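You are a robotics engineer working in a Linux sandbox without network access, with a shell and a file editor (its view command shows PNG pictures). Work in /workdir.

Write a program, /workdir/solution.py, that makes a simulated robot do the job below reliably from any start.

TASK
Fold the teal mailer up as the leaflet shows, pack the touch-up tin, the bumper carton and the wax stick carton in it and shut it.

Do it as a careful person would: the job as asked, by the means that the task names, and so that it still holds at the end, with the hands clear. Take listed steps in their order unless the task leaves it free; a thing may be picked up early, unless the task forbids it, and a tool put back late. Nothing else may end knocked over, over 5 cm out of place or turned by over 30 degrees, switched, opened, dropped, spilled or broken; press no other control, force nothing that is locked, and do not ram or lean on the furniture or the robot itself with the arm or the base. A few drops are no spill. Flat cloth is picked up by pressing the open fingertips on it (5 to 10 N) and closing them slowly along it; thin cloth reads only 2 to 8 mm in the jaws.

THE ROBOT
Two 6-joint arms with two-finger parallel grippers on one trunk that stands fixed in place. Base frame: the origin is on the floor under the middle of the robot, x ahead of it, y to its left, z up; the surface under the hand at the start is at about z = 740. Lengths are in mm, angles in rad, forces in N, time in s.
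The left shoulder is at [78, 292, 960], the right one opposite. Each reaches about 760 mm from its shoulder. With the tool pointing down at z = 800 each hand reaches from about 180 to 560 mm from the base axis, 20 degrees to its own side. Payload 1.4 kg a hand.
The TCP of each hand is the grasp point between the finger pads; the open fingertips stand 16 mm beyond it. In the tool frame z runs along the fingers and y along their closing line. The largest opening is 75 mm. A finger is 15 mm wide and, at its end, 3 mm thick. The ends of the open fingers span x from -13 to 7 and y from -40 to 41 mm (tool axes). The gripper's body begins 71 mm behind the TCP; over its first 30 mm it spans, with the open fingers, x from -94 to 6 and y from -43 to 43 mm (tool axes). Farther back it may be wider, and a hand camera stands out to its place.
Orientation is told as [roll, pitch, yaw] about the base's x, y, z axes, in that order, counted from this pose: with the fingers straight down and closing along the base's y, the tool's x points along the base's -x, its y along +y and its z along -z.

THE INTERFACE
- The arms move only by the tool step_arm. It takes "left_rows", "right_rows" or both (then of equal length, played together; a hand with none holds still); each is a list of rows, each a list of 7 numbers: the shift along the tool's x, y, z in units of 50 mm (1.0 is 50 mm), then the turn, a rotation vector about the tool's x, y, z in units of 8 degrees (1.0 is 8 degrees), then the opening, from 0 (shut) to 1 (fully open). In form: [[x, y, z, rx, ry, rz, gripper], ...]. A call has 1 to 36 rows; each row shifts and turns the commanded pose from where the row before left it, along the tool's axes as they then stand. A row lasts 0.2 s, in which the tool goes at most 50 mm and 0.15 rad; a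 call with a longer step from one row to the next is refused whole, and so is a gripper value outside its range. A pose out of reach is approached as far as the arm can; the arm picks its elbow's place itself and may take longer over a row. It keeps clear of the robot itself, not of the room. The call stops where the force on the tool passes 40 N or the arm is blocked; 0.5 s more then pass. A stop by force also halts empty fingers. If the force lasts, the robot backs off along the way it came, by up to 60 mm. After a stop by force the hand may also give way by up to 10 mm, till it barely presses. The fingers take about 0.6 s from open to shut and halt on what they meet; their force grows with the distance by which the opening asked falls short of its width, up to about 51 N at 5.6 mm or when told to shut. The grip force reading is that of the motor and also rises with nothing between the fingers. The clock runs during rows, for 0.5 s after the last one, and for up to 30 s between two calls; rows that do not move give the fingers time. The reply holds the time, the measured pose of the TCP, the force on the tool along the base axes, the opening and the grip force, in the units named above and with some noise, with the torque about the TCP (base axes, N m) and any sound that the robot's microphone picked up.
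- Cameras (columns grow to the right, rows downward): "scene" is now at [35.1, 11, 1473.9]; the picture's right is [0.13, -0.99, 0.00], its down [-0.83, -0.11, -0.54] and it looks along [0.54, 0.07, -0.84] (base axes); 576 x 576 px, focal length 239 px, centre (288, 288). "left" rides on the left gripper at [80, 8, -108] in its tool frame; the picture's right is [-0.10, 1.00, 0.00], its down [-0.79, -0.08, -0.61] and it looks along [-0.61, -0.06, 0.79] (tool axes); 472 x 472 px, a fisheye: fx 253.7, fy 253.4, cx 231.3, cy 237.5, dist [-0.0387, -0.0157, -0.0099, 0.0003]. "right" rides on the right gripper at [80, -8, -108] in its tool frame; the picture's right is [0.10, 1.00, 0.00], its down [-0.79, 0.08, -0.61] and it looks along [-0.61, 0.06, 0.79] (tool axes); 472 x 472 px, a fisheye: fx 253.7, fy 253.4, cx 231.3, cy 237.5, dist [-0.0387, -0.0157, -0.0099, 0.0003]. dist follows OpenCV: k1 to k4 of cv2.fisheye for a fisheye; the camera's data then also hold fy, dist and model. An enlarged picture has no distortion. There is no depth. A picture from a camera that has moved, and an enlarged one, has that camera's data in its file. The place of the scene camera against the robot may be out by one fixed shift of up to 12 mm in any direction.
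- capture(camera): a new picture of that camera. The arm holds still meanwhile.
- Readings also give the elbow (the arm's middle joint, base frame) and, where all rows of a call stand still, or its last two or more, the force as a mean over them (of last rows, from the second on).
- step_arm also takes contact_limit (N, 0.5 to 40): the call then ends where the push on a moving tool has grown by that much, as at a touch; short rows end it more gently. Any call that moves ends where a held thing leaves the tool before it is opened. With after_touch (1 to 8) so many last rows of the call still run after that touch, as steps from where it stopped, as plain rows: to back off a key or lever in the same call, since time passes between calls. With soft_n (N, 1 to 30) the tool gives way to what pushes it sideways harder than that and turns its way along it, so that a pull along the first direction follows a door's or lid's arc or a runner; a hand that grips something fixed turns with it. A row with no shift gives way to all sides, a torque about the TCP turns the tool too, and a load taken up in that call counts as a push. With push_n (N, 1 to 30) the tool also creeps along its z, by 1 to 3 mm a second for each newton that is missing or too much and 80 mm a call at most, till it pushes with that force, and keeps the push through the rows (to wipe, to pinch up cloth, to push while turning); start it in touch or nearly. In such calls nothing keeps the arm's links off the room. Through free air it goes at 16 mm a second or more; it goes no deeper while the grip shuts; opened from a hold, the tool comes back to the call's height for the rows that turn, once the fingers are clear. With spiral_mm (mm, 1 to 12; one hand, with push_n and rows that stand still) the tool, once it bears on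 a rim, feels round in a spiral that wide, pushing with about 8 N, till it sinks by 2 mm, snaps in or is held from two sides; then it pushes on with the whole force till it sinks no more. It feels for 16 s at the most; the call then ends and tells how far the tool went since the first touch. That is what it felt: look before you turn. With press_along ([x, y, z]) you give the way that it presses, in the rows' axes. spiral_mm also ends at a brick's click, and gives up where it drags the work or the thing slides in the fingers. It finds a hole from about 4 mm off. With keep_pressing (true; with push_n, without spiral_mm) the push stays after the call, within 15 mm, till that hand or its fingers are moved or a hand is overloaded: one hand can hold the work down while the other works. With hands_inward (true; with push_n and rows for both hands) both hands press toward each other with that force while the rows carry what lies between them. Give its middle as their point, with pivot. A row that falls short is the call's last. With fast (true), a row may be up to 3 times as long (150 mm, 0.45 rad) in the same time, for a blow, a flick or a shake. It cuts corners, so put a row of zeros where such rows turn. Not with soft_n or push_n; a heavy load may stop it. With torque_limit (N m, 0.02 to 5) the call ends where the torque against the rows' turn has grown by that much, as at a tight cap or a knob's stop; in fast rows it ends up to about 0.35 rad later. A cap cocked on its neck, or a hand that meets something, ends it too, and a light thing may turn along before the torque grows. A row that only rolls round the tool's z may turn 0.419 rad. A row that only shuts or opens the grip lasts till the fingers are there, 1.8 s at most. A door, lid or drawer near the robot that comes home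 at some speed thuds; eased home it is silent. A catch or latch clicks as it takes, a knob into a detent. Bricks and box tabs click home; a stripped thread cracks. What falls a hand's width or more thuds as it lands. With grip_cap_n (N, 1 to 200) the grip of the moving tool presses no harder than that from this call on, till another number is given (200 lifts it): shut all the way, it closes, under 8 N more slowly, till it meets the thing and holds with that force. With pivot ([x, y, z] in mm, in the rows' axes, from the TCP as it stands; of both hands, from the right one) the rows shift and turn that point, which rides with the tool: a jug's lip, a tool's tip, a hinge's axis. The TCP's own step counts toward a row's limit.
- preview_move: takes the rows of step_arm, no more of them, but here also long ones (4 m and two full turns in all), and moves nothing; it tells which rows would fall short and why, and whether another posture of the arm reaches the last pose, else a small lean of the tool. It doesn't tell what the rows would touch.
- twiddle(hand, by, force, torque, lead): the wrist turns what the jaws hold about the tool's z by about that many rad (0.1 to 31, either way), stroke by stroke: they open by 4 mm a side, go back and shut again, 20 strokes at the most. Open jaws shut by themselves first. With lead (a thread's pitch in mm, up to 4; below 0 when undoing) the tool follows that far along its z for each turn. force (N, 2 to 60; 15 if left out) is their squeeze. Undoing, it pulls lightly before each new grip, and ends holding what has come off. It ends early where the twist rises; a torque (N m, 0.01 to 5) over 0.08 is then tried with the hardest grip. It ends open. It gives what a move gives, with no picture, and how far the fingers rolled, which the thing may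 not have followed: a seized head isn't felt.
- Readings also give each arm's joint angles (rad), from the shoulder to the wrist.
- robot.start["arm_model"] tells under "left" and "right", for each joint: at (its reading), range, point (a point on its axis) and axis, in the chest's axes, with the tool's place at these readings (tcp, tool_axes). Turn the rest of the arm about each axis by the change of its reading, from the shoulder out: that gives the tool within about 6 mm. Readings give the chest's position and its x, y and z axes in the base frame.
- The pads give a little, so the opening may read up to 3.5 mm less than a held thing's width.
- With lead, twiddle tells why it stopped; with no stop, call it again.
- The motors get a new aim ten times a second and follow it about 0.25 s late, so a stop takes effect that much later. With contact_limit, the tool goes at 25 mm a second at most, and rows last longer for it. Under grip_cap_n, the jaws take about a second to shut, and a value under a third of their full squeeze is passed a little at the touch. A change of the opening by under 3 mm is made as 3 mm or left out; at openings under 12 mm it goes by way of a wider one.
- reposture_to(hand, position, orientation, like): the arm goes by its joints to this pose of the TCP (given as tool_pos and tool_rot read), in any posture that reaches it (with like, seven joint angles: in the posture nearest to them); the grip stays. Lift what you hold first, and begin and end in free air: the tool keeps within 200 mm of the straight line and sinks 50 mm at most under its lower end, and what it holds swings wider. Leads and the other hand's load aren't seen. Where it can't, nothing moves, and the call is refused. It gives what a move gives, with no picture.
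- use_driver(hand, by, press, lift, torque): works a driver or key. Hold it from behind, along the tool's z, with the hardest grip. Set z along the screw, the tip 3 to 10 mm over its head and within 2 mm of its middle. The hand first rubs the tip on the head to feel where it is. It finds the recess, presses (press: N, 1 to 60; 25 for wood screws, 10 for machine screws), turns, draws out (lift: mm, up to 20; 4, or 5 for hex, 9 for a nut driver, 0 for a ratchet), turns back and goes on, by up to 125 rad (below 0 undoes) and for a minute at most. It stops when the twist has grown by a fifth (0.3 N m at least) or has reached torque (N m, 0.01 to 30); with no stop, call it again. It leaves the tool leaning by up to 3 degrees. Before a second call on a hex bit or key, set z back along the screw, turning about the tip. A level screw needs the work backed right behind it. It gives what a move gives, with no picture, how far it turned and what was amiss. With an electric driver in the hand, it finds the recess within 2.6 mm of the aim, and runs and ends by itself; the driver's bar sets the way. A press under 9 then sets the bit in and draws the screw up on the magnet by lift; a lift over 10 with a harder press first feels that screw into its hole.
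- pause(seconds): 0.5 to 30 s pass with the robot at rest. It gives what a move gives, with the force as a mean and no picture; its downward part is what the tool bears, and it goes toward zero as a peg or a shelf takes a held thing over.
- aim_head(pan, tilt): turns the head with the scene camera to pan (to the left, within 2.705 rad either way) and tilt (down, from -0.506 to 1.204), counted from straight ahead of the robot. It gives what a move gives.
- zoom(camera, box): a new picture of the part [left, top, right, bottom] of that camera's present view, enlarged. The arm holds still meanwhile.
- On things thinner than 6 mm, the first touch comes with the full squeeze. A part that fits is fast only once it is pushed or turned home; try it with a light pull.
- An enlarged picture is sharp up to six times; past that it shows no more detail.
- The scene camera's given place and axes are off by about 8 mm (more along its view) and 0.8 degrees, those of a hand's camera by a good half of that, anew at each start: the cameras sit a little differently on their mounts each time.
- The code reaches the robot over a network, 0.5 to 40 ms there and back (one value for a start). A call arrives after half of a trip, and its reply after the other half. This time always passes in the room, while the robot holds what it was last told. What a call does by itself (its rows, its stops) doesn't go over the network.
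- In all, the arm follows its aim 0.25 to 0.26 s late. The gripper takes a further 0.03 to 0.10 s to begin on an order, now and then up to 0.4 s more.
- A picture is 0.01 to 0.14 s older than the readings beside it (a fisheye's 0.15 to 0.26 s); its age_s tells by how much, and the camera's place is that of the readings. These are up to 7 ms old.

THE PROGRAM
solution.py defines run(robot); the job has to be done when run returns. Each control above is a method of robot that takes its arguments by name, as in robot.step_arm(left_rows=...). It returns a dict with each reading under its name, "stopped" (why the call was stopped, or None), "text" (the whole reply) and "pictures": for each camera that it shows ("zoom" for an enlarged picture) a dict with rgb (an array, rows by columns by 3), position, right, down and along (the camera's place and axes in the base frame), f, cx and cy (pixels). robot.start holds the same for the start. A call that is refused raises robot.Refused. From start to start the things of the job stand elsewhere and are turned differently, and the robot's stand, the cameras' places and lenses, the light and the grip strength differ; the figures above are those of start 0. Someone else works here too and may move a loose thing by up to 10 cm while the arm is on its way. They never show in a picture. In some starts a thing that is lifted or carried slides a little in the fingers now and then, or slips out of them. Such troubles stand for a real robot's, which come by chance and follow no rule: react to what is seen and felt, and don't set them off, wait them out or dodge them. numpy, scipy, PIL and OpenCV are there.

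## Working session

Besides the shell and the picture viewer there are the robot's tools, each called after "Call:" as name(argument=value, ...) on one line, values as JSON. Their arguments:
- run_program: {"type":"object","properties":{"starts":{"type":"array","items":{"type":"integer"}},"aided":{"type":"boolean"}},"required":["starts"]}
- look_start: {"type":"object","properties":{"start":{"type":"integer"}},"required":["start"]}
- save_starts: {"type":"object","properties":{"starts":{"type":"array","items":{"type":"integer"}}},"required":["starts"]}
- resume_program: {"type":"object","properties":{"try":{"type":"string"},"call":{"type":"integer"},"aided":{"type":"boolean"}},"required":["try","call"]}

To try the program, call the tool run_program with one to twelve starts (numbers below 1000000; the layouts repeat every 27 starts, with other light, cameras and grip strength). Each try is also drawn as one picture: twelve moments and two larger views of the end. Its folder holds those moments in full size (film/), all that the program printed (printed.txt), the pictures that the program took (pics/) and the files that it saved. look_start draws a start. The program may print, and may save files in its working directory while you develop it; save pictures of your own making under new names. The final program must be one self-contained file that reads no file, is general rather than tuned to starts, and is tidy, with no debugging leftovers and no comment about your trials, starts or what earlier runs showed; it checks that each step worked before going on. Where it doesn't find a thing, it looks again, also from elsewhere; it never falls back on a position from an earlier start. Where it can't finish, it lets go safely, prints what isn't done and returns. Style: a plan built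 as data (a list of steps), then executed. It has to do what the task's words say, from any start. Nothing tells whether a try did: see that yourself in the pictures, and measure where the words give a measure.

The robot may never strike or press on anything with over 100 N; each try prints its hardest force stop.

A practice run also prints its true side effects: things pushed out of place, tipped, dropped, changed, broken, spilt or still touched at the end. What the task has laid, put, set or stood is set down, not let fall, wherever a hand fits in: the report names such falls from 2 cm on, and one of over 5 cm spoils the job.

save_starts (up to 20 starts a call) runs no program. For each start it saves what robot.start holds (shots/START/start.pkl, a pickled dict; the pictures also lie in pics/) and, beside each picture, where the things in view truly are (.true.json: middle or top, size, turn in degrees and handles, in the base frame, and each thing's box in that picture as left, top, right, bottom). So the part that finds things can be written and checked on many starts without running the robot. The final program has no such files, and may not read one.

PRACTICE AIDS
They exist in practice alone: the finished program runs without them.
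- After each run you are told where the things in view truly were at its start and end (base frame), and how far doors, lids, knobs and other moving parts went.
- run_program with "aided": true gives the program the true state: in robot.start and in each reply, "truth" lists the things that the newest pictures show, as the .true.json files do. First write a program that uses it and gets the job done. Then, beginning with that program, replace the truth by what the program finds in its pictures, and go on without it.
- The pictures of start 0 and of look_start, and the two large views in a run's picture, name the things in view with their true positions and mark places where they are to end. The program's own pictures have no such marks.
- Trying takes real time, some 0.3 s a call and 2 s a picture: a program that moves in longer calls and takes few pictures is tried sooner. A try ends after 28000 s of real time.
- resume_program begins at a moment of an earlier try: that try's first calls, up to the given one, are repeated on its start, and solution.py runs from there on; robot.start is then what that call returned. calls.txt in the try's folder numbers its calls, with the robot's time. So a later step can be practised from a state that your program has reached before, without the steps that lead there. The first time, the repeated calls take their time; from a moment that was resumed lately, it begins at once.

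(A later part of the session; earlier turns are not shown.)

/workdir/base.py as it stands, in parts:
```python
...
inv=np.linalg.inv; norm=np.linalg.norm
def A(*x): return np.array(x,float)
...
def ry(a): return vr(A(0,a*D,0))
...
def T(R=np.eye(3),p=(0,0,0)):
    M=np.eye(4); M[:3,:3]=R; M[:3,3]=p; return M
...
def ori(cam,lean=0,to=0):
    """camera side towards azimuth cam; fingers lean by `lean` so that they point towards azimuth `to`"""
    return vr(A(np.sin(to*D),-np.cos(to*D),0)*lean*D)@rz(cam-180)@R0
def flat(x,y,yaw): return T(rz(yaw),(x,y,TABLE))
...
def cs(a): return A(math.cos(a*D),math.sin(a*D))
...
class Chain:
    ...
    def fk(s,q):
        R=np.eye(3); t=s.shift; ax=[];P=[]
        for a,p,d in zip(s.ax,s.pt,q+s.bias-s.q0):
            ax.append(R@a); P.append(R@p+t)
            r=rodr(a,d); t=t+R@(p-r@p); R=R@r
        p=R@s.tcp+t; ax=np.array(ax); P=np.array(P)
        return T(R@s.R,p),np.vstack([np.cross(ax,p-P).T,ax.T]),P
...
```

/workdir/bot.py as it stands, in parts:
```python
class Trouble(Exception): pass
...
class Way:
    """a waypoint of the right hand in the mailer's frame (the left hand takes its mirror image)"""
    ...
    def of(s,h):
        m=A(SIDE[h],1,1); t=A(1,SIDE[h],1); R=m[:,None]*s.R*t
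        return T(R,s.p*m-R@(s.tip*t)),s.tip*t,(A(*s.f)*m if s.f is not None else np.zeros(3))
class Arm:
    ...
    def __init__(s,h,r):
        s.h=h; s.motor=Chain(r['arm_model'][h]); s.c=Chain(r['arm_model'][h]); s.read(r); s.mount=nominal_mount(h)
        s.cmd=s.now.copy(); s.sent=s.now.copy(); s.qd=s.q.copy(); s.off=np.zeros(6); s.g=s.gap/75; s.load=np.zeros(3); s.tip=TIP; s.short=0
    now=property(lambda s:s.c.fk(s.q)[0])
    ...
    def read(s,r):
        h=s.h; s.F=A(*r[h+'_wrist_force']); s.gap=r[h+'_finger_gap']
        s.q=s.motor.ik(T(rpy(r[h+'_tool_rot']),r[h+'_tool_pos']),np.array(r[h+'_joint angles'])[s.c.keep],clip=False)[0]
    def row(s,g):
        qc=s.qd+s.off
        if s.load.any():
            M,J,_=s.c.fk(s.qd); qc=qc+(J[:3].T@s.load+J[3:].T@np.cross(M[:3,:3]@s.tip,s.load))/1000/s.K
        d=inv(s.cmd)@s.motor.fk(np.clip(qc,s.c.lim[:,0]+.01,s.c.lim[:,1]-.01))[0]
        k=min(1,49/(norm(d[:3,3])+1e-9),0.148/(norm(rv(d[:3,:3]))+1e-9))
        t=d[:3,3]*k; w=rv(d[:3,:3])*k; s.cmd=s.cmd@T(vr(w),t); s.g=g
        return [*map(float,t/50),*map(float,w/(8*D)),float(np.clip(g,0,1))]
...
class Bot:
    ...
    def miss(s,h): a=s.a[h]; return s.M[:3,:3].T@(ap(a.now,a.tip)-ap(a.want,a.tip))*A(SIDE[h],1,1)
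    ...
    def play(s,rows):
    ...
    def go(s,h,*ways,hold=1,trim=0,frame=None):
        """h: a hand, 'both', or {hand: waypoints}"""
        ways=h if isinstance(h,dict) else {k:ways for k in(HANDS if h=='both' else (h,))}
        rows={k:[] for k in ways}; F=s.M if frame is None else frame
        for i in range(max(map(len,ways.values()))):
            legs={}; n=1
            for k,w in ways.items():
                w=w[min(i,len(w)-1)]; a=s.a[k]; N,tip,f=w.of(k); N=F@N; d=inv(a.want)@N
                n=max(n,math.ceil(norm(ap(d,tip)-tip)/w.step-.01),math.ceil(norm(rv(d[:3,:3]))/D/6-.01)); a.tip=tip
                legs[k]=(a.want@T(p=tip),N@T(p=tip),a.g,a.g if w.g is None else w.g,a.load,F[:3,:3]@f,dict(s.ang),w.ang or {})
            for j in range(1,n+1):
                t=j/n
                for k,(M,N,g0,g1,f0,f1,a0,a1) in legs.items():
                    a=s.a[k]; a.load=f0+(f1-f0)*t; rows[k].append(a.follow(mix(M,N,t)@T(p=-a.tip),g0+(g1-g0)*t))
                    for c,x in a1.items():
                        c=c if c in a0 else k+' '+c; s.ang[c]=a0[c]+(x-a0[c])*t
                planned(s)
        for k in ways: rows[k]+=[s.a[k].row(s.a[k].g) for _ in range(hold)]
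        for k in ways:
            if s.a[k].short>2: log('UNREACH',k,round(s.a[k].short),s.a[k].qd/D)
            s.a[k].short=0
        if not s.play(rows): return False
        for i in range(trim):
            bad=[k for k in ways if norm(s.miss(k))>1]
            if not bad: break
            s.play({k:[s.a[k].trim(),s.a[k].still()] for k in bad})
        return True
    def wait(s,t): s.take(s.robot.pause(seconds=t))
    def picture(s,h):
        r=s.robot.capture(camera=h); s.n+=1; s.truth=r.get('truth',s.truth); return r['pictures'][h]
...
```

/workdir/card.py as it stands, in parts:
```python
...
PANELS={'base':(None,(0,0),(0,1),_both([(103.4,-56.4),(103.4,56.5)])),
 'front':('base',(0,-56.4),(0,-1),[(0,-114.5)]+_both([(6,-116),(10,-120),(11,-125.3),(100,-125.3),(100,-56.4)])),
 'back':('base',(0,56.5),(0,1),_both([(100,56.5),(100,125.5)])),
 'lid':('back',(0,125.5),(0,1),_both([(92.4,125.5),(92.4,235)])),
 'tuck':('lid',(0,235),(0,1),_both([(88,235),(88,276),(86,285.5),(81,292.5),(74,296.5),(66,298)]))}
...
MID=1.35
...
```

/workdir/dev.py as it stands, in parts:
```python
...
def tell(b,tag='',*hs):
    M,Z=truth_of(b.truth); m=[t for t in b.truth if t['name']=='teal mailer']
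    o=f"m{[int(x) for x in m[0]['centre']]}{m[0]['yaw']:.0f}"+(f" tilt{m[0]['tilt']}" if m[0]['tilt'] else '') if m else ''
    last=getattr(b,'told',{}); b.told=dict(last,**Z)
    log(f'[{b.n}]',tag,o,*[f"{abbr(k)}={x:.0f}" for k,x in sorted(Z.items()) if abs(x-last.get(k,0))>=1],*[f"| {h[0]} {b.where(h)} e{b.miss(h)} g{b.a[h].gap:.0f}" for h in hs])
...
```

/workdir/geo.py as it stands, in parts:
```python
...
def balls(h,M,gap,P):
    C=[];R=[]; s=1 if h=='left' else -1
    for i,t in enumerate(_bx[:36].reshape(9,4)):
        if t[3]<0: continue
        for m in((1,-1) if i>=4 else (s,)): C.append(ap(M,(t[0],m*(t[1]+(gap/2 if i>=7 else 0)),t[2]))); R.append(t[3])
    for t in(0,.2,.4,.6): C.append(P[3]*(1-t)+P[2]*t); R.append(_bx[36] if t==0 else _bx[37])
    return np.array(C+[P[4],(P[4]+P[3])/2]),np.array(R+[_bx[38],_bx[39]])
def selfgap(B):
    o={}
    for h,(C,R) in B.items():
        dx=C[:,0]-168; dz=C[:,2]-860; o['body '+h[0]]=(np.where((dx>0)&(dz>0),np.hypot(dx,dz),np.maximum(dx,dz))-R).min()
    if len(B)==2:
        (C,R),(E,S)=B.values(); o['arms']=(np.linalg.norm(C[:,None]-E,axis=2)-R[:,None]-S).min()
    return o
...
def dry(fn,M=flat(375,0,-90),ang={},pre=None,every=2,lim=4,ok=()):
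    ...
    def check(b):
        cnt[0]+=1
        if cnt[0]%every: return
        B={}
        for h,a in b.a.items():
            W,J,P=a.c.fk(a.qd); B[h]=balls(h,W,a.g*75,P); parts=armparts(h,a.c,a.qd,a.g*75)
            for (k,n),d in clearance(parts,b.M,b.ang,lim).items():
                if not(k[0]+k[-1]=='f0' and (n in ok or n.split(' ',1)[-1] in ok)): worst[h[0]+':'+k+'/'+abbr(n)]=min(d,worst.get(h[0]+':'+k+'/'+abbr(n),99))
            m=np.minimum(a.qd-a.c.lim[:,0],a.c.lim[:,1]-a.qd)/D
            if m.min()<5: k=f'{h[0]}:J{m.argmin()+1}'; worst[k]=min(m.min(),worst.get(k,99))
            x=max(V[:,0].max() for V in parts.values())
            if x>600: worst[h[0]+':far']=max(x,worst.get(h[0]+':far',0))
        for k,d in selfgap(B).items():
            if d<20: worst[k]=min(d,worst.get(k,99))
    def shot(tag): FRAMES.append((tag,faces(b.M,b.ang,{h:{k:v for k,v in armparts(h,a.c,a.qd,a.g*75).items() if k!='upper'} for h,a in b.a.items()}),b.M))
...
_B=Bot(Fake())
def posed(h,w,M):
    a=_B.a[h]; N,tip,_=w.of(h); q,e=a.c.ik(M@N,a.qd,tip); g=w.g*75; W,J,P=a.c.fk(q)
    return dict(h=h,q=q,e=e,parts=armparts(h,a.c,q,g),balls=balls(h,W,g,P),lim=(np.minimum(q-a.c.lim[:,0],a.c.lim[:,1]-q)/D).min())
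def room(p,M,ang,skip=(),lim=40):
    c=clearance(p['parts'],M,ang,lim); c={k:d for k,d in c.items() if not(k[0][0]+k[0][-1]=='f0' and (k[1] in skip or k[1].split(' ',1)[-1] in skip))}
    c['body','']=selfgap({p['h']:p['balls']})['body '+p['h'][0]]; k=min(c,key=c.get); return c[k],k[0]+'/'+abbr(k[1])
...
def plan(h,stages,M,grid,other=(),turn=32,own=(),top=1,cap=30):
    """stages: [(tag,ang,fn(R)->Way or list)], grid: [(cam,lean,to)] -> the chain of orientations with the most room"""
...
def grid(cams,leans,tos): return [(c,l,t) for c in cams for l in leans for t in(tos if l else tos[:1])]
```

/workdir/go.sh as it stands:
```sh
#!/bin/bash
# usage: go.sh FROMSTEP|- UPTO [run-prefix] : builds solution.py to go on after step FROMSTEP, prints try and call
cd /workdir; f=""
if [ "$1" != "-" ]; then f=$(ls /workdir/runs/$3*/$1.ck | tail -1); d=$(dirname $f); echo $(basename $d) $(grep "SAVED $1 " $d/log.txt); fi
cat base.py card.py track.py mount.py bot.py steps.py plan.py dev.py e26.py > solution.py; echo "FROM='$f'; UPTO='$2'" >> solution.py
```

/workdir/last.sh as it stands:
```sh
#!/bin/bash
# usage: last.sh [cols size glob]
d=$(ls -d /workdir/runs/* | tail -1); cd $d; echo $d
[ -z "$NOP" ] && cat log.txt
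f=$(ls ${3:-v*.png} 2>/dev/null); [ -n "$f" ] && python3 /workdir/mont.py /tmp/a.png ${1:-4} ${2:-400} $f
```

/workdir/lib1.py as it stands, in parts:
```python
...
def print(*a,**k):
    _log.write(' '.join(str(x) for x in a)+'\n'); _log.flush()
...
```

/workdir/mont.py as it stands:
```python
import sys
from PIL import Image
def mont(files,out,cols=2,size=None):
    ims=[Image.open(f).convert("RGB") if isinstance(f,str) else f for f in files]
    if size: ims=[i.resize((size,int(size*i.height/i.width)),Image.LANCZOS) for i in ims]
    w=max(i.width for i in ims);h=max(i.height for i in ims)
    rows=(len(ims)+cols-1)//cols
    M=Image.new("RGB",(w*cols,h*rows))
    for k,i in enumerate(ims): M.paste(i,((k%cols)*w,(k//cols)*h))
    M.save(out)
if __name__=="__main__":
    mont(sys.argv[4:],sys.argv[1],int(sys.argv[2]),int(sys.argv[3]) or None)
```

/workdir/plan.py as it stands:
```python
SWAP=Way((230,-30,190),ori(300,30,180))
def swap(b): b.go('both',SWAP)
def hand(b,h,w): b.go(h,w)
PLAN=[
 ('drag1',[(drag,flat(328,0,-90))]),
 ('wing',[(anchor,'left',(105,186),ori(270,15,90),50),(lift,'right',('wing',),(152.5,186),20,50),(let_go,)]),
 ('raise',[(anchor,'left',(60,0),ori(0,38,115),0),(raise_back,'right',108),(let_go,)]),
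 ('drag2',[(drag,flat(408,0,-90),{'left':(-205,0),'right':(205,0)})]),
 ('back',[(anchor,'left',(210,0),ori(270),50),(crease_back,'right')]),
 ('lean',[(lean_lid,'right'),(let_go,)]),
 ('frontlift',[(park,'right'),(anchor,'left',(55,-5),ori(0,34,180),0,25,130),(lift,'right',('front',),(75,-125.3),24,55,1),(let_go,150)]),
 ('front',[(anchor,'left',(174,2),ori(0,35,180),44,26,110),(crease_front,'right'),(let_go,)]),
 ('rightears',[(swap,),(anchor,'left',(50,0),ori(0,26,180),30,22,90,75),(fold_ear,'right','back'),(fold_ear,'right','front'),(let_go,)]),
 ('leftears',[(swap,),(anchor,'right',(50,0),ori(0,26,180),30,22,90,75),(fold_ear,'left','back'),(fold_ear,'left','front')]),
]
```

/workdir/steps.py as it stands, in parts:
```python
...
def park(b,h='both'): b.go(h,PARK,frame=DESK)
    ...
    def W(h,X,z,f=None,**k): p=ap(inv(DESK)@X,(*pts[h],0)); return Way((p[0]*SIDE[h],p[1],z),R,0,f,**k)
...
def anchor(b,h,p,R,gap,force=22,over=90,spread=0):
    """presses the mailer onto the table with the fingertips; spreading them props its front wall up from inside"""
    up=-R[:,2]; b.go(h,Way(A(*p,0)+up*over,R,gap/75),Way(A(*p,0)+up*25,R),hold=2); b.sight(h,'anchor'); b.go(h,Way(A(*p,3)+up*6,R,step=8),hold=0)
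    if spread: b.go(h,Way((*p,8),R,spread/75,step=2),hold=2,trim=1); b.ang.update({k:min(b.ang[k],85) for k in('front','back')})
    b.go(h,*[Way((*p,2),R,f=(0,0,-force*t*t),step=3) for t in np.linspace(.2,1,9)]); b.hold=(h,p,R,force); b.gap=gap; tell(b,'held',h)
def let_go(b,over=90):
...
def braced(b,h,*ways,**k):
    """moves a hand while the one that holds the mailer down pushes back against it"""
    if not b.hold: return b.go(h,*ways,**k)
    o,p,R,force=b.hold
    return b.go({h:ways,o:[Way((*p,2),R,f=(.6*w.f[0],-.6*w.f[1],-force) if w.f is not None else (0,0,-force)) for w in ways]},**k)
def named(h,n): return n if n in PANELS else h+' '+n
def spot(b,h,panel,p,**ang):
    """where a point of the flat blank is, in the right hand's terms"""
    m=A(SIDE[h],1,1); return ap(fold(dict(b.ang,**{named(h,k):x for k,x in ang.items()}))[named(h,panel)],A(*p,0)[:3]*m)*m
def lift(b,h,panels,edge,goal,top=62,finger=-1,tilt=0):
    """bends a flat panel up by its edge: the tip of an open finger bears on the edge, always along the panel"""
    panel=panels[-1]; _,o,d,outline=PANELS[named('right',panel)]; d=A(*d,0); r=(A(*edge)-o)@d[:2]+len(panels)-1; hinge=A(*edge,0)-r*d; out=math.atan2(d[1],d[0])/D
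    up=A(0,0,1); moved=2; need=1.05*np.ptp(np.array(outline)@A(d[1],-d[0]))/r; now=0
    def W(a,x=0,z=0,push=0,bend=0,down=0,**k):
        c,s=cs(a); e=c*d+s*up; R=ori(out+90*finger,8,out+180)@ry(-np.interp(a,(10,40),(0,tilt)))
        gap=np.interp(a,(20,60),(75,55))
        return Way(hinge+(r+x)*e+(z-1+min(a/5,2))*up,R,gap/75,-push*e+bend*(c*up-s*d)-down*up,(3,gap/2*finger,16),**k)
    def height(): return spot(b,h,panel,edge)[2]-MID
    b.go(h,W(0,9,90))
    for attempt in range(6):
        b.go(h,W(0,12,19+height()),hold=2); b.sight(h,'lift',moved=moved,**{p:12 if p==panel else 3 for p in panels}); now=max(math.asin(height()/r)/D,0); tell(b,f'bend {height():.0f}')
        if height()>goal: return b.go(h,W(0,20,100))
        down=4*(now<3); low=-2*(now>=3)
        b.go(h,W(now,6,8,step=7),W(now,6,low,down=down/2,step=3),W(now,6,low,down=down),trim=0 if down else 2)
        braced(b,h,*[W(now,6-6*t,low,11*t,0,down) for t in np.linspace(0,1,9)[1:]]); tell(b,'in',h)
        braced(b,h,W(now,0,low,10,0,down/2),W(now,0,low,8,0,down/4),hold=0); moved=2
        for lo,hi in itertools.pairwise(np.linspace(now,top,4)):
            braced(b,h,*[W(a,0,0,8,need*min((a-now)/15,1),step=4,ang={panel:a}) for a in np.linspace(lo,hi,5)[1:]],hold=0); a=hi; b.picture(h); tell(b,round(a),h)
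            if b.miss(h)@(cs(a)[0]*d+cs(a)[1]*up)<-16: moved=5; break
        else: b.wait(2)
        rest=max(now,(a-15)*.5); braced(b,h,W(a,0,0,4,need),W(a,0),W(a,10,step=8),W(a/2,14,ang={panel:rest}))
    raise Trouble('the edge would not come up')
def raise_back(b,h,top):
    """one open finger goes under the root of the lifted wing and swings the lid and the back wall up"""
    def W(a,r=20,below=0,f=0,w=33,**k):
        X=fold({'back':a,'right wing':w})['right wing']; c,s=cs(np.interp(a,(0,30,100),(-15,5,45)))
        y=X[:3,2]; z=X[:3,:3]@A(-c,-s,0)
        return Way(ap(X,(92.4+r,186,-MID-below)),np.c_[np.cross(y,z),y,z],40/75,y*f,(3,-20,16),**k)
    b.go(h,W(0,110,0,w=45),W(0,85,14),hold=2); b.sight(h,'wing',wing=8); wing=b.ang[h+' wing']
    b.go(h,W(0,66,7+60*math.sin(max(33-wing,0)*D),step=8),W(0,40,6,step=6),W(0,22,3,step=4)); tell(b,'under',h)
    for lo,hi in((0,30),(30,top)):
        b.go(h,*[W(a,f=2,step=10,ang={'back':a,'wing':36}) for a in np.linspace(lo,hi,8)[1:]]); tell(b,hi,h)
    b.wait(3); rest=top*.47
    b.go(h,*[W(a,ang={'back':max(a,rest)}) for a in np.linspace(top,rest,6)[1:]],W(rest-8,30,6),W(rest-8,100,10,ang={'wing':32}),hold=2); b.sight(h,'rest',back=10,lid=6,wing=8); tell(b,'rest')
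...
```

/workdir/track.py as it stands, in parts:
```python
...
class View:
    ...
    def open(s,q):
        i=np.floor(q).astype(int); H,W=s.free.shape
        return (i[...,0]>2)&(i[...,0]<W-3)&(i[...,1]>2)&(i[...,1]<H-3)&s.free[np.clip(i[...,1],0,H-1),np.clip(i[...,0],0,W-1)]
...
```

```bash
cd /workdir; cat > d10.py <<'E'
from geo import *
M=flat(398,0,-90)
an={'back':80,'right wing':26,'right back ear':-42,'left back ear':-42}
def LW(a,u,lean,gap):
    c,s=cs(a); return Way((u,-56.4-69*c,69*s),ori(0,lean,90),gap/75,None,(3,gap/2,16))
for u in(45,65):
  for lean,gap in((13,36),(18,30)):
    o=[posed('right',LW(a,u,lean+a/6,gap),M) for a in(0,55)]
    print('lift',u,lean,gap,[room(p,M,dict(an,front=a),('front',)) for p,a in zip(o,(0,55))],[round(p['e']) for p in o])
    for p in((0,15),(-20,15),(15,25)):
        print(p,end=' '); plan('left',[('a',an,lambda R:Way((*p,2),R,0))],M,grid(range(270,391,15),(15,25,35,45),range(120,221,20)),o,own=('base',))
E
python3 d10.py
```

```text
lift 45 13 36 [(29.06282886418355, 'f-0/base'), (64.23356430226664, 'body/')] [0, 0]
(0, 15) a:(345, 45, 160) 10 arms;
(-20, 15) a:(360, 35, 180) 8 rail/back;
(15, 25) a:(360, 45, 160) 14 rail/back;
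lift 45 18 30 [(34.42803196505891, 'f-0/base'), (53.2916676309323, 'body/')] [0, 0]
(0, 15) a:(345, 45, 160) 16 arms;
(-20, 15) a:(360, 15, 180) 10 rail/lid;
(15, 25) a:(390, 45, 160) 15 arms;
lift 65 13 36 [(29.062829640149822, 'f-0/base'), (31.65516605237685, 'f+0/rfe')] [0, 0]
(0, 15) a:(345, 45, 160) 17 cam/lo;
(-20, 15) a:(345, 45, 160) 12 arms;
(15, 25) a:(390, 45, 160) 15 arms;
lift 65 18 30 [(31.62564842962086, 'f-0/rfe'), (31.656958382435214, 'f-0/rfe')] [0, 0]
(0, 15) a:(345, 45, 160) 17 cam/lo;
(-20, 15) a:(345, 45, 160) 17 cam/base;
(15, 25) a:(330, 45, 140) 16 arms;
```

```bash
cd /workdir; python3 - <<'E'
s=open('steps.py').read()
s=s.replace("def lift(b,h,panels,edge,goal,top=62,finger=-1,tilt=0):","def lift(b,h,panels,edge,goal,top=62,finger=-1,tilt=0,lean=8,wide=75,firm=8):")
s=s.replace("R=ori(out+90*finger,8,out+180)@ry","R=ori(out+90*finger,lean,out+180)@ry")
s=s.replace("gap=np.interp(a,(20,60),(75,55))","gap=min(wide,np.interp(a,(20,60),(75,55)))")
s=s.replace("W(now,6-6*t,low,11*t,0,down)","W(now,6-6*t,low,(firm+3)*t,0,down)").replace("W(now,0,low,10,0,down/2),W(now,0,low,8,0,down/4)","W(now,0,low,firm+2,0,down/2),W(now,0,low,firm,0,down/4)").replace("W(a,0,0,8,need*min","W(a,0,0,firm,need*min")
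open('steps.py','w').write(s)
s=open('plan.py').read()
s=s.replace("(anchor,'left',(55,-5),ori(0,34,180),0,25,130),(lift,'right',('front',),(75,-125.3),24,55,1)","(anchor,'left',(0,10),ori(345,40,160),0,28,130),(lift,'right',('front',),(55,-125.3),22,55,1,0,16,32,10)")
open('plan.py','w').write(s)
E
./go.sh lean leftears
```

```text
067_start0 SAVED lean 97
```

Call:
resume_program(try="067_start0", call=97, aided=true)

```text
start 0: the program ran to its end; ended at 251 s after 91 calls; force stops 0; side effects: kit box is still touched; kit box front is still touched; picture: runs/068_start0/film.png
truly, at the start (base frame, mm): teal mailer middle [440.0, 57.0, 741.0], turned -71.0 degrees; touch-up tin middle [645.0, 437.0, 751.0], turned 155.0 degrees; teal mailer inside top [444.0, 58.0, 743.0], turned -71.0 degrees; bumper carton middle [640.0, -152.0, 750.0], turned 142.0 degrees; wax stick carton middle [466.0, -243.0, 749.0], turned 179.0 degrees; teal mailer right front ear middle [397.0, -91.0, 741.0], turned to -0.0 degrees (shut 90.0, open 0.0); teal mailer front wall middle [355.0, 26.0, 741.0], turned to 0.0 degrees (shut 90.0, open 0.0); teal mailer left front ear middle [314.0, 145.0, 741.0], turned to -0.0 degrees (shut 90.0, open 0.0); teal mailer right outer wall middle [486.0, -74.0, 741.0], turned to -0.0 degrees (shut 90.0, open 0.0); teal mailer right wall top middle [498.0, -109.0, 741.0], turned to 0.0 degrees (shut 90.0, open 0.0); teal mailer left wall top middle [382.0, 222.0, 741.0], turned to 0.0 degrees (shut 90.0, open 0.0); teal mailer left outer wall middle [394.0, 187.0, 741.0], turned to -0.0 degrees (shut 90.0, open 0.0); teal mailer left inner wall middle [369.0, 258.0, 741.0], turned to 0.0 degrees (shut 90.0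, open 0.0); teal mailer right inner wall middle [511.0, -144.0, 741.0], turned to 0.0 degrees (shut 90.0, open 0.0); teal mailer left back ear middle [483.0, 204.0, 741.0], turned to 0.0 degrees (shut 90.0, open 0.0); teal mailer right back ear middle [566.0, -32.0, 741.0], turned to 0.0 degrees (shut 90.0, open 0.0)
truly, at the end (base frame, mm): teal mailer middle [397.0, -3.0, 742.0], turned -90.0 degrees; teal mailer inside top [401.0, -3.0, 743.0], turned -90.0 degrees; bumper carton middle [640.0, -152.0, 750.0], turned 142.0 degrees; wax stick carton middle [489.0, -249.0, 749.0], turned 177.0 degrees; teal mailer back wall middle [459.0, -3.0, 776.0], turned to 81.6 degrees (shut 90.0, open 0.0); teal mailer front wall middle [307.0, -3.0, 744.0], turned to 2.2 degrees (shut 90.0, open 0.0); teal mailer right front ear middle [308.0, -128.0, 744.0], turned to 0.1 degrees (shut 90.0, open 0.0); teal mailer lid middle [473.0, -3.0, 864.0], turned to -0.9 degrees (shut 90.0, open 0.0); teal mailer left outer wall middle [398.0, 135.0, 742.0], turned to 0.0 degrees (shut 90.0, open 0.0); teal mailer left back ear middle [476.0, 116.0, 772.0], turned to -41.4 degrees (shut 90.0, open 0.0); teal mailer right outer wall middle [397.0, -141.0, 742.0], turned to 0.0 degrees (shut 90.0, open 0.0); teal mailer right back ear middle [475.0, -122.0, 772.0], turned to -41.4 degrees (shut 90.0, open 0.0); teal mailer left front ear middle [308.0, 123.0, 744.0], turned to 0.8 degrees (shut 90.0, open 0.0); teal mailer left lid wing middle [474.0, 115.0, 864.0], turned to 0.0 degrees (shut 90.0, open 0.0); teal mailer left wall top middle [398.0, 173.0, 742.0], turned to -0.0 degrees (shut 90.0, open 0.0); teal mailer right wall top middle [397.0, -179.0, 742.0], turned to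 -0.2 degrees (shut 90.0, open 0.0)
truly, parts that move: teal mailer right front ear turns from 90 (shut) to 0 (open) degrees: -0 at the start, -0 to 0.1 on the way, 0.1 at the end; teal mailer front wall turns from 90 (shut) to 0 (open) degrees: 0 at the start, 0 to 2.2 on the way, 2.2 at the end; teal mailer left front ear turns from 90 (shut) to 0 (open) degrees: -0 at the start, -0 to 0.9 on the way, 0.8 at the end; teal mailer right outer wall turns from 90 (shut) to 0 (open) degrees: -0 at the start, -0.1 to 0.2 on the way, 0 at the end; teal mailer right wall top turns from 90 (shut) to 0 (open) degrees: 0 at the start, -0.2 to 0 on the way, -0.2 at the end; teal mailer left wall top turns from 90 (shut) to 0 (open) degrees: 0 at the start, -0.2 to 1.3 on the way, -0 at the end; teal mailer left outer wall turns from 90 (shut) to 0 (open) degrees: -0 at the start, -3.5 to 0.2 on the way, 0 at the end; teal mailer left inner wall turns from 90 (shut) to 0 (open) degrees: 0 at the start, 0 to 2.1 on the way, 0.1 at the end
```

```bash
cd /workdir; ./last.sh 6 300 | cut -c1-170
```

```text
/workdir/runs/068_start0
== frontlift
[100] see l anchor 147 0.91 [ 5.8  1.7 -2.2]
[102] held m[398, -2, 741]-91 back=81 | l [ 7.5  3.3 -8.2] e[  7.5  -6.7 -10.2] g0
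[105] see r lift 113 0.96 [5.1 0.2 0.5]
[105] bend 1 m[398, -3, 741]-91
!! 106  right hand out of reach, appro:row 1 (row 1: the arm would meet the other arm; short by 4.0 mm and 0.0 rad)
!! 107 stopped in row 2 (left hand): the arm was blocked (hand on something outside); the commanded pose is now the measured one right hand out of reach, appro:row 1 (row
[107] in m[398, -3, 741]-91 | r [  61.1 -134.1    6.7] e[0. 0. 0.] g32
!! 108  right hand out of reach, appro:row 1 (row 1: the arm would meet the other arm; short by 20.0 mm and 0.052 rad)
!! 109  left hand out of reach, approa:row 1 (row 1: the arm would meet the other arm; short by 45.0 mm and 0.122 rad) right hand out of reach, appro:row 1 (row 1: the ar
[110] 19 m[398, -3, 741]-91 | r [  53.7 -113.9   11.6] e[0. 0. 0.] g32
!! 111 stopped in row 1 (left hand): the arm was blocked (hand on something outside); the commanded pose is now the measured one left hand out of reach, approa:row 1 (row
[112] 37 m[398, -3, 741]-91 | r [  53.4 -114.3   11.8] e[0. 0. 0.] g32
!! 113  left hand out of reach, approa:row 1 (row 1: the arm would meet the other arm; short by 18.0 mm and 0.052 rad) right hand out of reach, appro:row 1 (row 1: the ar
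[114] 55 m[398, -3, 741]-91 | r [  53.7 -114.    12.4] e[0. 0. 0.] g32
!! 116 stopped in row 1 (left hand): the arm was blocked (hand on something outside); the commanded pose is now the measured one left hand out of reach, approa:row 1 (row
[118] see r lift 144 0.93 [-1.4  1.5 -0.1] front:3/0
[118] bend 4 m[398, -3, 741]-91
!! 121  left hand out of reach, approa:row 2 (row 2: the arm would meet the other arm; short by 11.0 mm and 0.035 rad) right hand out of reach, appro:row 2 (row 2: the ar
[121] in m[397, -3, 741]-91 | r [  54.2 -126.1    2.7] e[0. 0. 0.] g32
!! 122  left hand out of reach, approa:row 1 (row 1: the arm would meet the other arm; short by 35.0 mm and 0.122 rad) right hand out of reach, appro:row 1 (row 1: the ar
!! 123 stopped in row 1 (left hand): the arm was blocked (hand on something outside); the commanded pose is now the measured one left hand out of reach, approa:row 1 (row
[124] 20 m[397, -3, 741]-91 | r [  54.8 -123.6    3. ] e[0. 0. 0.] g32
!! 125  left hand out of reach, approa:row 1 (row 1: the arm would meet the other arm; short by 17.0 mm and 0.052 rad) right hand out of reach, appro:row 1 (row 1: the ar
[126] 38 m[397, -3, 741]-91 | r [  55.  -123.     3.6] e[0. 0. 0.] g32
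!! 127  left hand out of reach, approa:row 1 (row 1: the arm would meet the other arm; short by 12.0 mm and 0.035 rad) right hand out of reach, appro:row 1 (row 1: the ar
[128] 55 m[397, -3, 741]-91 | r [  55.  -123.     3.7] e[0. 0. 0.] g32
!! 130 stopped in row 1 (left hand): the arm was blocked (hand on something outside); the commanded pose is now the measured one left hand out of reach, approa:row 1 (row
[132] see r lift 143 0.92 [0.3 0.1 0.1] front:4/0
[132] bend 5 m[398, -3, 741]-91
!! 136  left hand out of reach, approa:row 2 (row 2: the arm would meet the other arm; short by 41.0 mm and 0.14 rad) right hand out of reach, appro:row 2 (row 2: the arm
[136] in m[397, -3, 741]-91 | r [  57.8 -124.7    5.8] e[0. 0. 0.] g32
!! 137  left hand out of reach, approa:row 1 (row 1: the arm would meet the other arm; short by 33.0 mm and 0.122 rad) right hand out of reach, appro:row 1 (row 1: the ar
!! 138 stopped in row 1 (left hand): the arm was blocked (hand on something outside); the commanded pose is now the measured one left hand out of reach, approa:row 1 (row
[139] 21 m[397, -3, 741]-91 | r [  52.5 -115.     8.3] e[0. 0. 0.] g32
!! 140  left hand out of reach, approa:row 1 (row 1: the arm would meet the other arm; short by 17.0 mm and 0.052 rad) right hand out of reach, appro:row 1 (row 1: the ar
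[141] 38 m[397, -3, 741]-91 | r [  52.5 -115.     8.4] e[0. 0. 0.] g32
!! 142  left hand out of reach, approa:row 1 (row 1: the arm would meet the other arm; short by 9.0 mm and 0.035 rad) right hand out of reach, appro:row 1 (row 1: the arm
[143] 55 m[397, -3, 741]-91 | r [  52.4 -114.9    8.4] e[0. 0. 0.] g32
!! 145 stopped in row 1 (left hand): the arm was blocked (hand on something outside); the commanded pose is now the measured one left hand out of reach, approa:row 1 (row
[147] see r lift 146 0.95 [-0.4  0.2 -0.1] front:3/0
[147] bend 4 m[397, -3, 741]-91
!! 151  left hand out of reach, approa:row 2 (row 2: the arm would meet the other arm; short by 17.0 mm and 0.052 rad)
[151] in m[397, -2, 741]-91 | r [  51.4 -123.     3. ] e[0. 0. 0.] g32
!! 152 stopped in row 1 (left hand): the arm was blocked (hand on something outside); the commanded pose is now the measured one left hand out of reach, approa:row 1 (row
!! 153  left hand out of reach, approa:row 1 (row 1: the arm would meet the other arm; short by 22.0 mm and 0.07 rad) right hand out of reach, appro:row 1 (row 1: the arm
[154] 21 m[397, -2, 741]-91 | r [  51.4 -122.8    3.8] e[0. 0. 0.] g32
!! 155  left hand out of reach, approa:row 1 (row 1: the arm would meet the other arm; short by 17.0 mm and 0.052 rad) right hand out of reach, appro:row 1 (row 1: the ar
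[156] 38 m[397, -2, 741]-91 | r [  51.4 -122.7    3.8] e[0. 0. 0.] g32
!! 157 stopped in row 2 (left hand): the arm was blocked (hand on something outside); the commanded pose is now the measured one
[158] 55 m[397, -2, 741]-91 | r [  51.1 -123.5    3.2] e[0. 0. 0.] g32
!! 160  left hand out of reach, approa:row 1 (row 1: the arm would meet the other arm; short by 23.0 mm and 0.087 rad) right hand out of reach, appro:row 1 (row 1: the ar
[162] see r lift 147 0.92 [ 0.1  0.5 -0. ] front:4/0
[162] bend 5 m[397, -2, 741]-91
!! 166  left hand out of reach, approa:row 1 (row 1: the arm would meet the other arm; short by 14.0 mm and 0.052 rad)
[166] in m[397, -2, 741]-91 | r [  52.8 -124.9    6.2] e[0. 0. 0.] g32
!! 167 stopped in row 2 (left hand): the arm was blocked (hand on something outside); the commanded pose is now the measured one left hand out of reach, approa:row 1 (row
!! 168  left hand out of reach, approa:row 1 (row 1: the arm would meet the other arm; short by 21.0 mm and 0.07 rad) right hand out of reach, appro:row 1 (row 1: the arm
[169] 21 m[397, -2, 741]-91 | r [  52.5 -123.4    6.7] e[0. 0. 0.] g32
!! 170  left hand out of reach, approa:row 1 (row 1: the arm would meet the other arm; short by 21.0 mm and 0.07 rad) right hand out of reach, appro:row 1 (row 1: the arm
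[171] 38 m[397, -2, 741]-91 | r [  52.3 -123.2    6.8] e[0. 0. 0.] g32
!! 172 stopped in row 1 (left hand): the arm was blocked (hand on something outside); the commanded pose is now the measured one
[173] 55 m[397, -2, 741]-91 | r [  52.1 -123.8    6.6] e[0. 0. 0.] g32
!! 175  left hand out of reach, approa:row 1 (row 1: the arm would meet the other arm; short by 22.0 mm and 0.07 rad) right hand out of reach, appro:row 1 (row 1: the arm
!! 176  right hand out of reach, appro:row 1 (row 1: the arm would meet the other arm; short by 23.0 mm and 0.017 rad)
[177] see r lift 94 0.95 [-1.1 -2.3 -0.5] front:3/0
[177] bend 3 m[397, -2, 741]-91
!! 179 stopped in row 4 (left hand): the arm was blocked (hand on something outside); the commanded pose is now the measured one left hand out of reach, approa:row 3 (row
[179] in m[397, -2, 741]-91 | r [  51.8 -126.2   -1.9] e[0. 0. 0.] g32
!! 180 stopped in row 2 (left hand): the arm was blocked (hand on something outside); the commanded pose is now the measured one left hand out of reach, approa:row 1 (row
!! 181  left hand out of reach, approa:row 1 (row 1: the arm would meet the other arm; short by 25.0 mm and 0.087 rad) right hand out of reach, appro:row 1 (row 1: the ar
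[182] 20 m[397, -2, 741]-91 | r [  52.4 -123.6   -0.6] e[0. 0. 0.] g32
!! 183  left hand out of reach, approa:row 1 (row 1: the arm would meet the other arm; short by 17.0 mm and 0.052 rad) right hand out of reach, appro:row 1 (row 1: the ar
[184] 38 m[397, -2, 741]-91 | r [  52.4 -123.4   -0.4] e[0. 0. 0.] g32
!! 185 stopped in row 2 (left hand): the arm was blocked (hand on something outside); the commanded pose is now the measured one
[186] 55 m[397, -2, 741]-91 | r [  52.5 -124.5   -0.8] e[0. 0. 0.] g32
!! 188  left hand out of reach, approa:row 1 (row 1: the arm would meet the other arm; short by 25.0 mm and 0.087 rad) right hand out of reach, appro:row 1 (row 1: the ar
TROUBLE the edge would not come up
```

```bash
cd /workdir; python3 - <<'E'
s=open('bot.py').read()
s=s.replace("        d=inv(s.cmd)@s.motor.fk(np.clip(qc","        s.qc=qc; d=inv(s.cmd)@s.motor.fk(np.clip(qc")
s=s.replace("s.qd=s.q.copy(); s.off=np.zeros(6); s.g","s.qd=s.qc=s.q.copy(); s.off=np.zeros(6); s.g")
s=s.replace("        if not s.play(rows): return False\n","        if not s.play(rows): raise Trouble('a hand was held up')\n")
open('bot.py','w').write(s)
s=open('geo.py').read()
s=s.replace("W,J,P=a.c.fk(a.qd); B[h]=balls(h,W,a.g*75,P)","W,J,P=a.c.fk(a.qc); B[h]=balls(h,W,a.g*75,P)").replace("if d<20: worst[k]","if d<35: worst[k]")
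open('geo.py','w').write(s)
E
cat > d11.py <<'E'
from geo import *
def test(an,A_,L):
    def pre(b): park(b); anchor(b,'left',*A_)
    def f(b):
        def sight(h,tag='',**k):
            if b.ang['front']>5: b.ang['front']=35
        b.sight=sight; lift(b,'right',('front',),*L)
    print('---',A_[0],L); dry(f,flat(398,0,-90),an,pre,ok=('base','front'),lim=4)
test({'back':80,'right wing':26},((0,10),ori(345,40,160),0,28,130),((55,-125.3),22,55,1,0,16,32,10))
test({'back':80,'right wing':26},((58,-5),ori(0,34,180),0,22,130),((80,-125.3),22,55,1,0,8,75,8))
an={'back':47,'right wing':34}
for A_ in(((0,45),ori(0,25,170),0,28,130),((10,45),ori(0,15,150),0,28,130),((10,45),ori(330,35,170),0,28,130)):
    test(an,A_,((65,-125.3),22,62,1,10,16,32,10))
E
python3 d11.py
```

```text
--- (0, 10) ((55, -125.3), 22, 55, 1, 0, 16, 32, 10)
bend 0 arms=18 body r=26
in body r=31 arms=-6
18 arms=-5
37 arms=4
55 arms=8
bend 40 arms=12 body r=27
end arms=26
--- (58, -5) ((80, -125.3), 22, 55, 1, 0, 8, 75, 8)
--- (0, 45) ((65, -125.3), 22, 62, 1, 10, 16, 32, 10)
bend 0 arms=19 body r=26
in body r=31 arms=-2
21 arms=-7
41 arms=7
62 arms=8
bend 40 arms=13 body r=34
end body r=31 arms=27
--- (10, 45) ((65, -125.3), 22, 62, 1, 10, 16, 32, 10)
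bend 0 arms=-1 body r=26
in body r=31 arms=-20
21 arms=-28
41 arms=-12
62 arms=-12
bend 40 arms=-6 body r=34
end body r=31 arms=8
--- (10, 45) ((65, -125.3), 22, 62, 1, 10, 16, 32, 10)
bend 0 body r=26
in body r=31 arms=32
21 arms=28
bend 40 body r=34
end body r=31
```

```bash
cd /workdir; cat >> geo.py <<'E'
def loaded(h,w,M):
    a=_B.a[h]; p=posed(h,w,M); N,tip,f=w.of(h); W,J,_=a.c.fk(p['q']); f=M[:3,:3]@f
    qc=p['q']+(J[:3].T@f+J[3:].T@np.cross(W[:3,:3]@tip,f))/1000/a.K; W,J,P=a.c.fk(qc); p['cmd']=balls(h,W,w.g*75,P); p['qc']=qc; p['lim']=min(p['lim'],(np.minimum(qc-a.c.lim[:,0],a.c.lim[:,1]-qc)/D).min()); return p
def apart2(p,q): return min(selfgap({p['h']:p[k],q['h']:q[l]})['arms'] for k,l in(('balls','balls'),('cmd','cmd'),('balls','cmd'),('cmd','balls')))
E
cat > d10.py <<'E'
from geo import *
M=flat(398,0,-90)
def LW(a,u,lean,gap):
    c,s=cs(a); return Way((u,-56.4-69*c,69*s),ori(0,lean,90),gap/75,(0,12*c+3*s,3*c-12*s),(3,gap/2,16))
for an in({'back':47,'right wing':34},{'back':80,'right wing':26}):
  for u in(60,75):
    o=[loaded('right',LW(a,u,16+a/6,32),M) for a in(0,20,62)]
    for p in((0,45),(15,45),(0,30),(15,25)):
        r=[]
        for g in grid(range(270,391,15),(25,35,42),range(140,221,20)):
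            q=loaded('left',Way((*p,2),ori(*g),0,(0,-4,-28)),M)
            if q['e']>1: continue
            d=min(apart2(q,x) for x in o)
            if d>15: c=room(q,M,an,('base',),20); r.append((round(min(d-20,c[0],q['lim'])),g,round(d),c[1],round(c[0]),round(q['lim'])))
        print(an['back'],u,p,sorted(r)[::-1][:2])
E
python3 d10.py
```

```text
47 60 (0, 45) [(6, (360, 42, 180), 33, 'f+0/back', 6, 52), (6, (345, 42, 180), 40, 'f+0/back', 6, 52)]
47 60 (15, 45) [(6, (360, 42, 180), 38, 'f+0/back', 6, 51), (6, (360, 35, 180), 32, 'f+0/back', 6, 56)]
47 60 (0, 30) [(16, (330, 42, 180), 40, 'f+0/back', 16, 52), (12, (345, 42, 180), 32, 'rail/back', 18, 52)]
47 60 (15, 25) [(20, (330, 42, 180), 42, 'f+0/back', 20, 51), (18, (300, 42, 160), 41, 'f+0/back', 18, 58)]
47 75 (0, 45) [(6, (360, 42, 180), 38, 'f+0/back', 6, 52), (6, (360, 35, 180), 31, 'f+0/back', 6, 55)]
47 75 (15, 45) [(6, (360, 42, 180), 41, 'f+0/back', 6, 51), (6, (360, 35, 180), 38, 'f+0/back', 6, 56)]
47 75 (0, 30) [(18, (345, 42, 180), 40, 'rail/back', 18, 52), (17, (270, 42, 140), 37, 'f+0/back', 18, 51)]
47 75 (15, 25) [(24, (270, 42, 140), 44, 'body/', 111, 48), (20, (330, 42, 180), 44, 'f+0/back', 20, 51)]
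80 60 (0, 45) [(-9, (390, 42, 180), 24, 'rail/lid', -9, 36), (-10, (375, 42, 180), 26, 'rail/lid', -10, 50)]
80 60 (15, 45) [(-1, (375, 42, 160), 19, 'cam/lbe', -1, 52), (-2, (390, 42, 160), 18, 'cam/lbe', -2, 39)]
80 60 (0, 30) [(-4, (390, 42, 180), 18, 'cam/lbe', -4, 37), (-6, (360, 42, 180), 24, 'rail/back', -6, 53)]
80 60 (15, 25) [(-1, (360, 35, 180), 19, 'rail/lid', -1, 59), (-2, (360, 42, 180), 18, 'rail/back', -2, 52)]
80 75 (0, 45) [(-2, (375, 42, 160), 19, 'cam/lbe', -2, 54), (-3, (360, 42, 160), 17, 'rail/lid', 1, 57)]
80 75 (15, 45) [(-1, (375, 42, 160), 24, 'cam/lbe', -1, 52), (-2, (390, 42, 160), 27, 'cam/lbe', -2, 39)]
80 75 (0, 30) [(-3, (300, 42, 140), 19, 'rail/lid', -3, 52), (-4, (390, 42, 180), 27, 'cam/lbe', -4, 37)]
80 75 (15, 25) [(0, (300, 42, 140), 25, 'rail/lid', 0, 48), (-2, (390, 35, 180), 25, 'cam/lbe', -2, 35)]
```

```bash
cd /workdir; python3 - <<'E'
s=open('plan.py').read()
L=s.split('\n'); i=[k for k,l in enumerate(L) if "'frontlift'" in l][0]; L.pop(i); j=[k for k,l in enumerate(L) if "'drag2'" in l][0]
L.insert(j+1," ('frontlift',[(park,'right'),(anchor,'left',(5,30),ori(330,42,180),0,26,110),(lift,'right',('front',),(65,-125.3),22,66,1,10,16,32,10),(let_go,110)]),")
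open('plan.py','w').write('\n'.join(L))
s=open('steps.py').read()
s=s.replace("f=(.6*w.f[0],-.6*w.f[1],-force)","f=(.4*w.f[0],-.4*w.f[1],-force)")
open('steps.py','w').write(s)
E
./go.sh drag2 leftears 065
```

```text
065_start0 SAVED drag2 63
```

Call:
resume_program(try="065_start0", call=63, aided=true)

```text
start 0: the program ran to its end; ended at 125 s after 12 calls; force stops 1, the hardest at 40 N; side effects: kit box is still touched; kit box front is still touched; picture: runs/069_start0/film.png
truly, at the start (base frame, mm): teal mailer middle [440.0, 57.0, 741.0], turned -71.0 degrees; touch-up tin middle [645.0, 437.0, 751.0], turned 155.0 degrees; teal mailer inside top [444.0, 58.0, 743.0], turned -71.0 degrees; bumper carton middle [640.0, -152.0, 750.0], turned 142.0 degrees; wax stick carton middle [466.0, -243.0, 749.0], turned 179.0 degrees; teal mailer right front ear middle [397.0, -91.0, 741.0], turned to -0.0 degrees (shut 90.0, open 0.0); teal mailer front wall middle [355.0, 26.0, 741.0], turned to 0.0 degrees (shut 90.0, open 0.0); teal mailer left front ear middle [314.0, 145.0, 741.0], turned to -0.0 degrees (shut 90.0, open 0.0); teal mailer right outer wall middle [486.0, -74.0, 741.0], turned to -0.0 degrees (shut 90.0, open 0.0); teal mailer right wall top middle [498.0, -109.0, 741.0], turned to 0.0 degrees (shut 90.0, open 0.0); teal mailer left wall top middle [382.0, 222.0, 741.0], turned to 0.0 degrees (shut 90.0, open 0.0); teal mailer left outer wall middle [394.0, 187.0, 741.0], turned to -0.0 degrees (shut 90.0, open 0.0); teal mailer left inner wall middle [369.0, 258.0, 741.0], turned to 0.0 degrees (shut 90.0, open 0.0); teal mailer right inner wall middle [511.0, -144.0, 741.0], turned to 0.0 degrees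 (shut 90.0, open 0.0); teal mailer left back ear middle [483.0, 204.0, 741.0], turned to 0.0 degrees (shut 90.0, open 0.0); teal mailer right back ear middle [566.0, -32.0, 741.0], turned to 0.0 degrees (shut 90.0, open 0.0)
truly, at the end (base frame, mm): teal mailer middle [405.0, -3.0, 747.0], turned -88.0 degrees; touch-up tin middle [645.0, 437.0, 751.0], turned 155.0 degrees; teal mailer inside top [409.0, -3.0, 748.0], turned -88.0 degrees; bumper carton middle [640.0, -152.0, 750.0], turned 142.0 degrees; wax stick carton middle [504.0, -248.0, 749.0], turned 177.0 degrees; teal mailer back wall middle [489.0, -1.0, 763.0], turned to 43.1 degrees (shut 90.0, open 0.0); teal mailer front wall middle [315.0, -6.0, 757.0], turned to 2.7 degrees (shut 90.0, open 0.0); teal mailer right front ear middle [320.0, -131.0, 757.0], turned to 0.1 degrees (shut 90.0, open 0.0); teal mailer left back ear middle [484.0, 124.0, 762.0], turned to 0.1 degrees (shut 90.0, open 0.0); teal mailer left outer wall middle [401.0, 135.0, 747.0], turned to 0.5 degrees (shut 90.0, open 0.0); teal mailer lid middle [560.0, 1.0, 817.0], turned to -0.3 degrees (shut 90.0, open 0.0); teal mailer right outer wall middle [410.0, -141.0, 747.0], turned to 0.6 degrees (shut 90.0, open 0.0); teal mailer right back ear middle [492.0, -126.0, 762.0], turned to 0.0 degrees (shut 90.0, open 0.0); teal mailer left front ear middle [312.0, 119.0, 757.0], turned to 0.0 degrees (shut 90.0, open 0.0); teal mailer right wall top middle [411.0, -179.0, 748.0], turned to 0.0 degrees (shut 90.0, open 0.0); teal mailer left wall top middle [400.0, 172.0, 747.0], turned to -0.1 degrees (shut 90.0, open 0.0)
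truly, parts that move: teal mailer right front ear turns from 90 (shut) to 0 (open) degrees: -0 at the start, -0 to 0.1 on the way, 0.1 at the end; teal mailer front wall turns from 90 (shut) to 0 (open) degrees: 0 at the start, 0 to 2.7 on the way, 2.7 at the end; teal mailer left front ear turns from 90 (shut) to 0 (open) degrees: -0 at the start, -0 to -0 on the way, 0 at the end; teal mailer right outer wall turns from 90 (shut) to 0 (open) degrees: -0 at the start, -0 to 0.6 on the way, 0.6 at the end; teal mailer right wall top turns from 90 (shut) to 0 (open) degrees: 0 at the start, -0.2 to 0 on the way, 0 at the end; teal mailer left wall top turns from 90 (shut) to 0 (open) degrees: 0 at the start, -0.1 to 0 on the way, -0.1 at the end; teal mailer left outer wall turns from 90 (shut) to 0 (open) degrees: -0 at the start, -0 to 0.5 on the way, 0.5 at the end; teal mailer left inner wall turns from 90 (shut) to 0 (open) degrees: 0 at the start, 0 to 0.1 on the way, 0.1 at the end
```

```bash
cd /workdir; ./last.sh 6 300 | cut -c1-170
```

```text
/workdir/runs/069_start0
== frontlift
[66] see l anchor 171 0.9 [ 3.7  1.2 -2.5]
[68] held m[400, -3, 741]-90 back=43 | l [10.8 27.1 -6.4] e[ 5.8 -2.9 -8.4] g0
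[71] see r lift 98 0.82 [ 5.9  2.3 -0.6]
[71] bend -1 m[400, -3, 741]-90
[73] in m[400, -3, 741]-90 | r [  69.8 -118.    -3.1] e[ 4.8  7.3 -2.1] g33
!! 75 stopped in row 7 (left hand): the force on the tool passed its limit at 40 N (the readings are from after the stop); the commanded pose is now the measured one
TROUBLE a hand was held up
```

```bash
cd /workdir; python3 - <<'E'
s=open('steps.py').read()
i=s.index('def lift('); j=s.index('def raise_back')
s=s[:i]+'''def lift(b,h,panels,edge,goal,top=62,finger=-1,tilt=0,lean=8,wide=75,first=90):
    """bends a flat panel up by its edge: the inner face of an open finger bears on the edge, always along the panel"""
    panel=panels[-1]; _,o,d,outline=PANELS[named('right',panel)]; d=A(*d,0); r=(A(*edge)-o)@d[:2]+len(panels)-1; hinge=A(*edge,0)-r*d; out=math.atan2(d[1],d[0])/D
    up=A(0,0,1); moved=2; need=1.05*np.ptp(np.array(outline)@A(d[1],-d[0]))/r; deep=0
    def W(a,x=0,z=0,push=0,bend=0,down=0,**k):
        c,s=cs(a); e=c*d+s*up; R=ori(out+90*finger,lean+deep,out+180)@ry(-np.interp(a,(10,40),(0,tilt)))
        gap=min(wide,np.interp(a,(20,60),(75,55)))
        return Way(hinge+(r+x)*e+(z-1+min(a/5,2))*up,R,gap/75,-push*e+bend*(c*up-s*d)-down*up,(3,gap/2*finger,16-deep),**k)
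    def height(): return spot(b,h,panel,edge)[2]-MID
    b.go(h,W(0,9,90))
    for attempt in range(6):
        deep=0; b.go(h,W(0,12,19+height()),hold=2); b.sight(h,'lift',moved=moved,**{p:12 if p==panel else 3 for p in panels}); now=max(math.asin(height()/r)/D,0); tell(b,f'bend {height():.0f}')
        if height()>goal: return b.go(h,W(0,20,100))
        down=4*(now<3); deep=0 if down else min(height(),9); firm=8 if deep<5 else 5; end=top if deep>4 else min(top,first)
        b.go(h,W(now,7,8,step=7),W(now,7,down=down/2,step=3),W(now,7,down=down),trim=0 if down else 2)
        braced(b,h,*[W(now,7-7*t,0,(firm+.75*down)*t,0,down) for t in np.linspace(0,1,9)[1:]]); tell(b,'in',h)
        braced(b,h,W(now,0,0,firm+down/2,0,down/2),W(now,0,0,firm,0,down/4),hold=0); moved=2
        for lo,hi in itertools.pairwise(np.linspace(now,end,math.ceil((end-now)/24)+1)):
            braced(b,h,*[W(a,0,0,firm,need*min((a-now)/15,1),step=4,ang={panel:a}) for a in np.linspace(lo,hi,5)[1:]],hold=0); a=hi; b.picture(h); tell(b,round(a),h)
            if b.miss(h)@(cs(a)[0]*d+cs(a)[1]*up)<-18: moved=5; break
        else: b.wait(2)
        rest=max(now,(a-12)*.5); braced(b,h,W(a,0,0,4,need),W(a,0),W(a,10+deep,step=8),W(a/2,14+deep,ang={panel:rest}))
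    raise Trouble('the edge would not come up')
'''+s[j:]
s=s.replace("tell(b,'held',h)","tell(b,f'held {b.a[h].F}',h)")
open('steps.py','w').write(s)
s=open('plan.py').read()
L=s.split('\n'); i=[k for k,l in enumerate(L) if "'frontlift'" in l][0]; L.pop(i); j=[k for k,l in enumerate(L) if "'lean'" in l][0]
L.insert(j+1," ('frontlift',[(park,'right'),(anchor,'left',(42,-8),ori(345,36,175),0,23,130),(lift,'right',('front',),(72,-125.3),26,68,1,10,12,40,27),(let_go,130)]),")
open('plan.py','w').write('\n'.join(L))
E
sed -i '/^test(/d;/^an=/d;/^for A_/d;/^    test/d' d11.py; echo "test({'back':80,'right wing':26},((42,-8),ori(345,36,175),0,23,130),((72,-125.3),26,68,1,10,12,40,90))" >> d11.py; python3 d11.py; ./go.sh lean leftears 067
```

```text
--- (42, -8) ((72, -125.3), 26, 68, 1, 10, 12, 40, 90)
067_start0 SAVED lean 97
```

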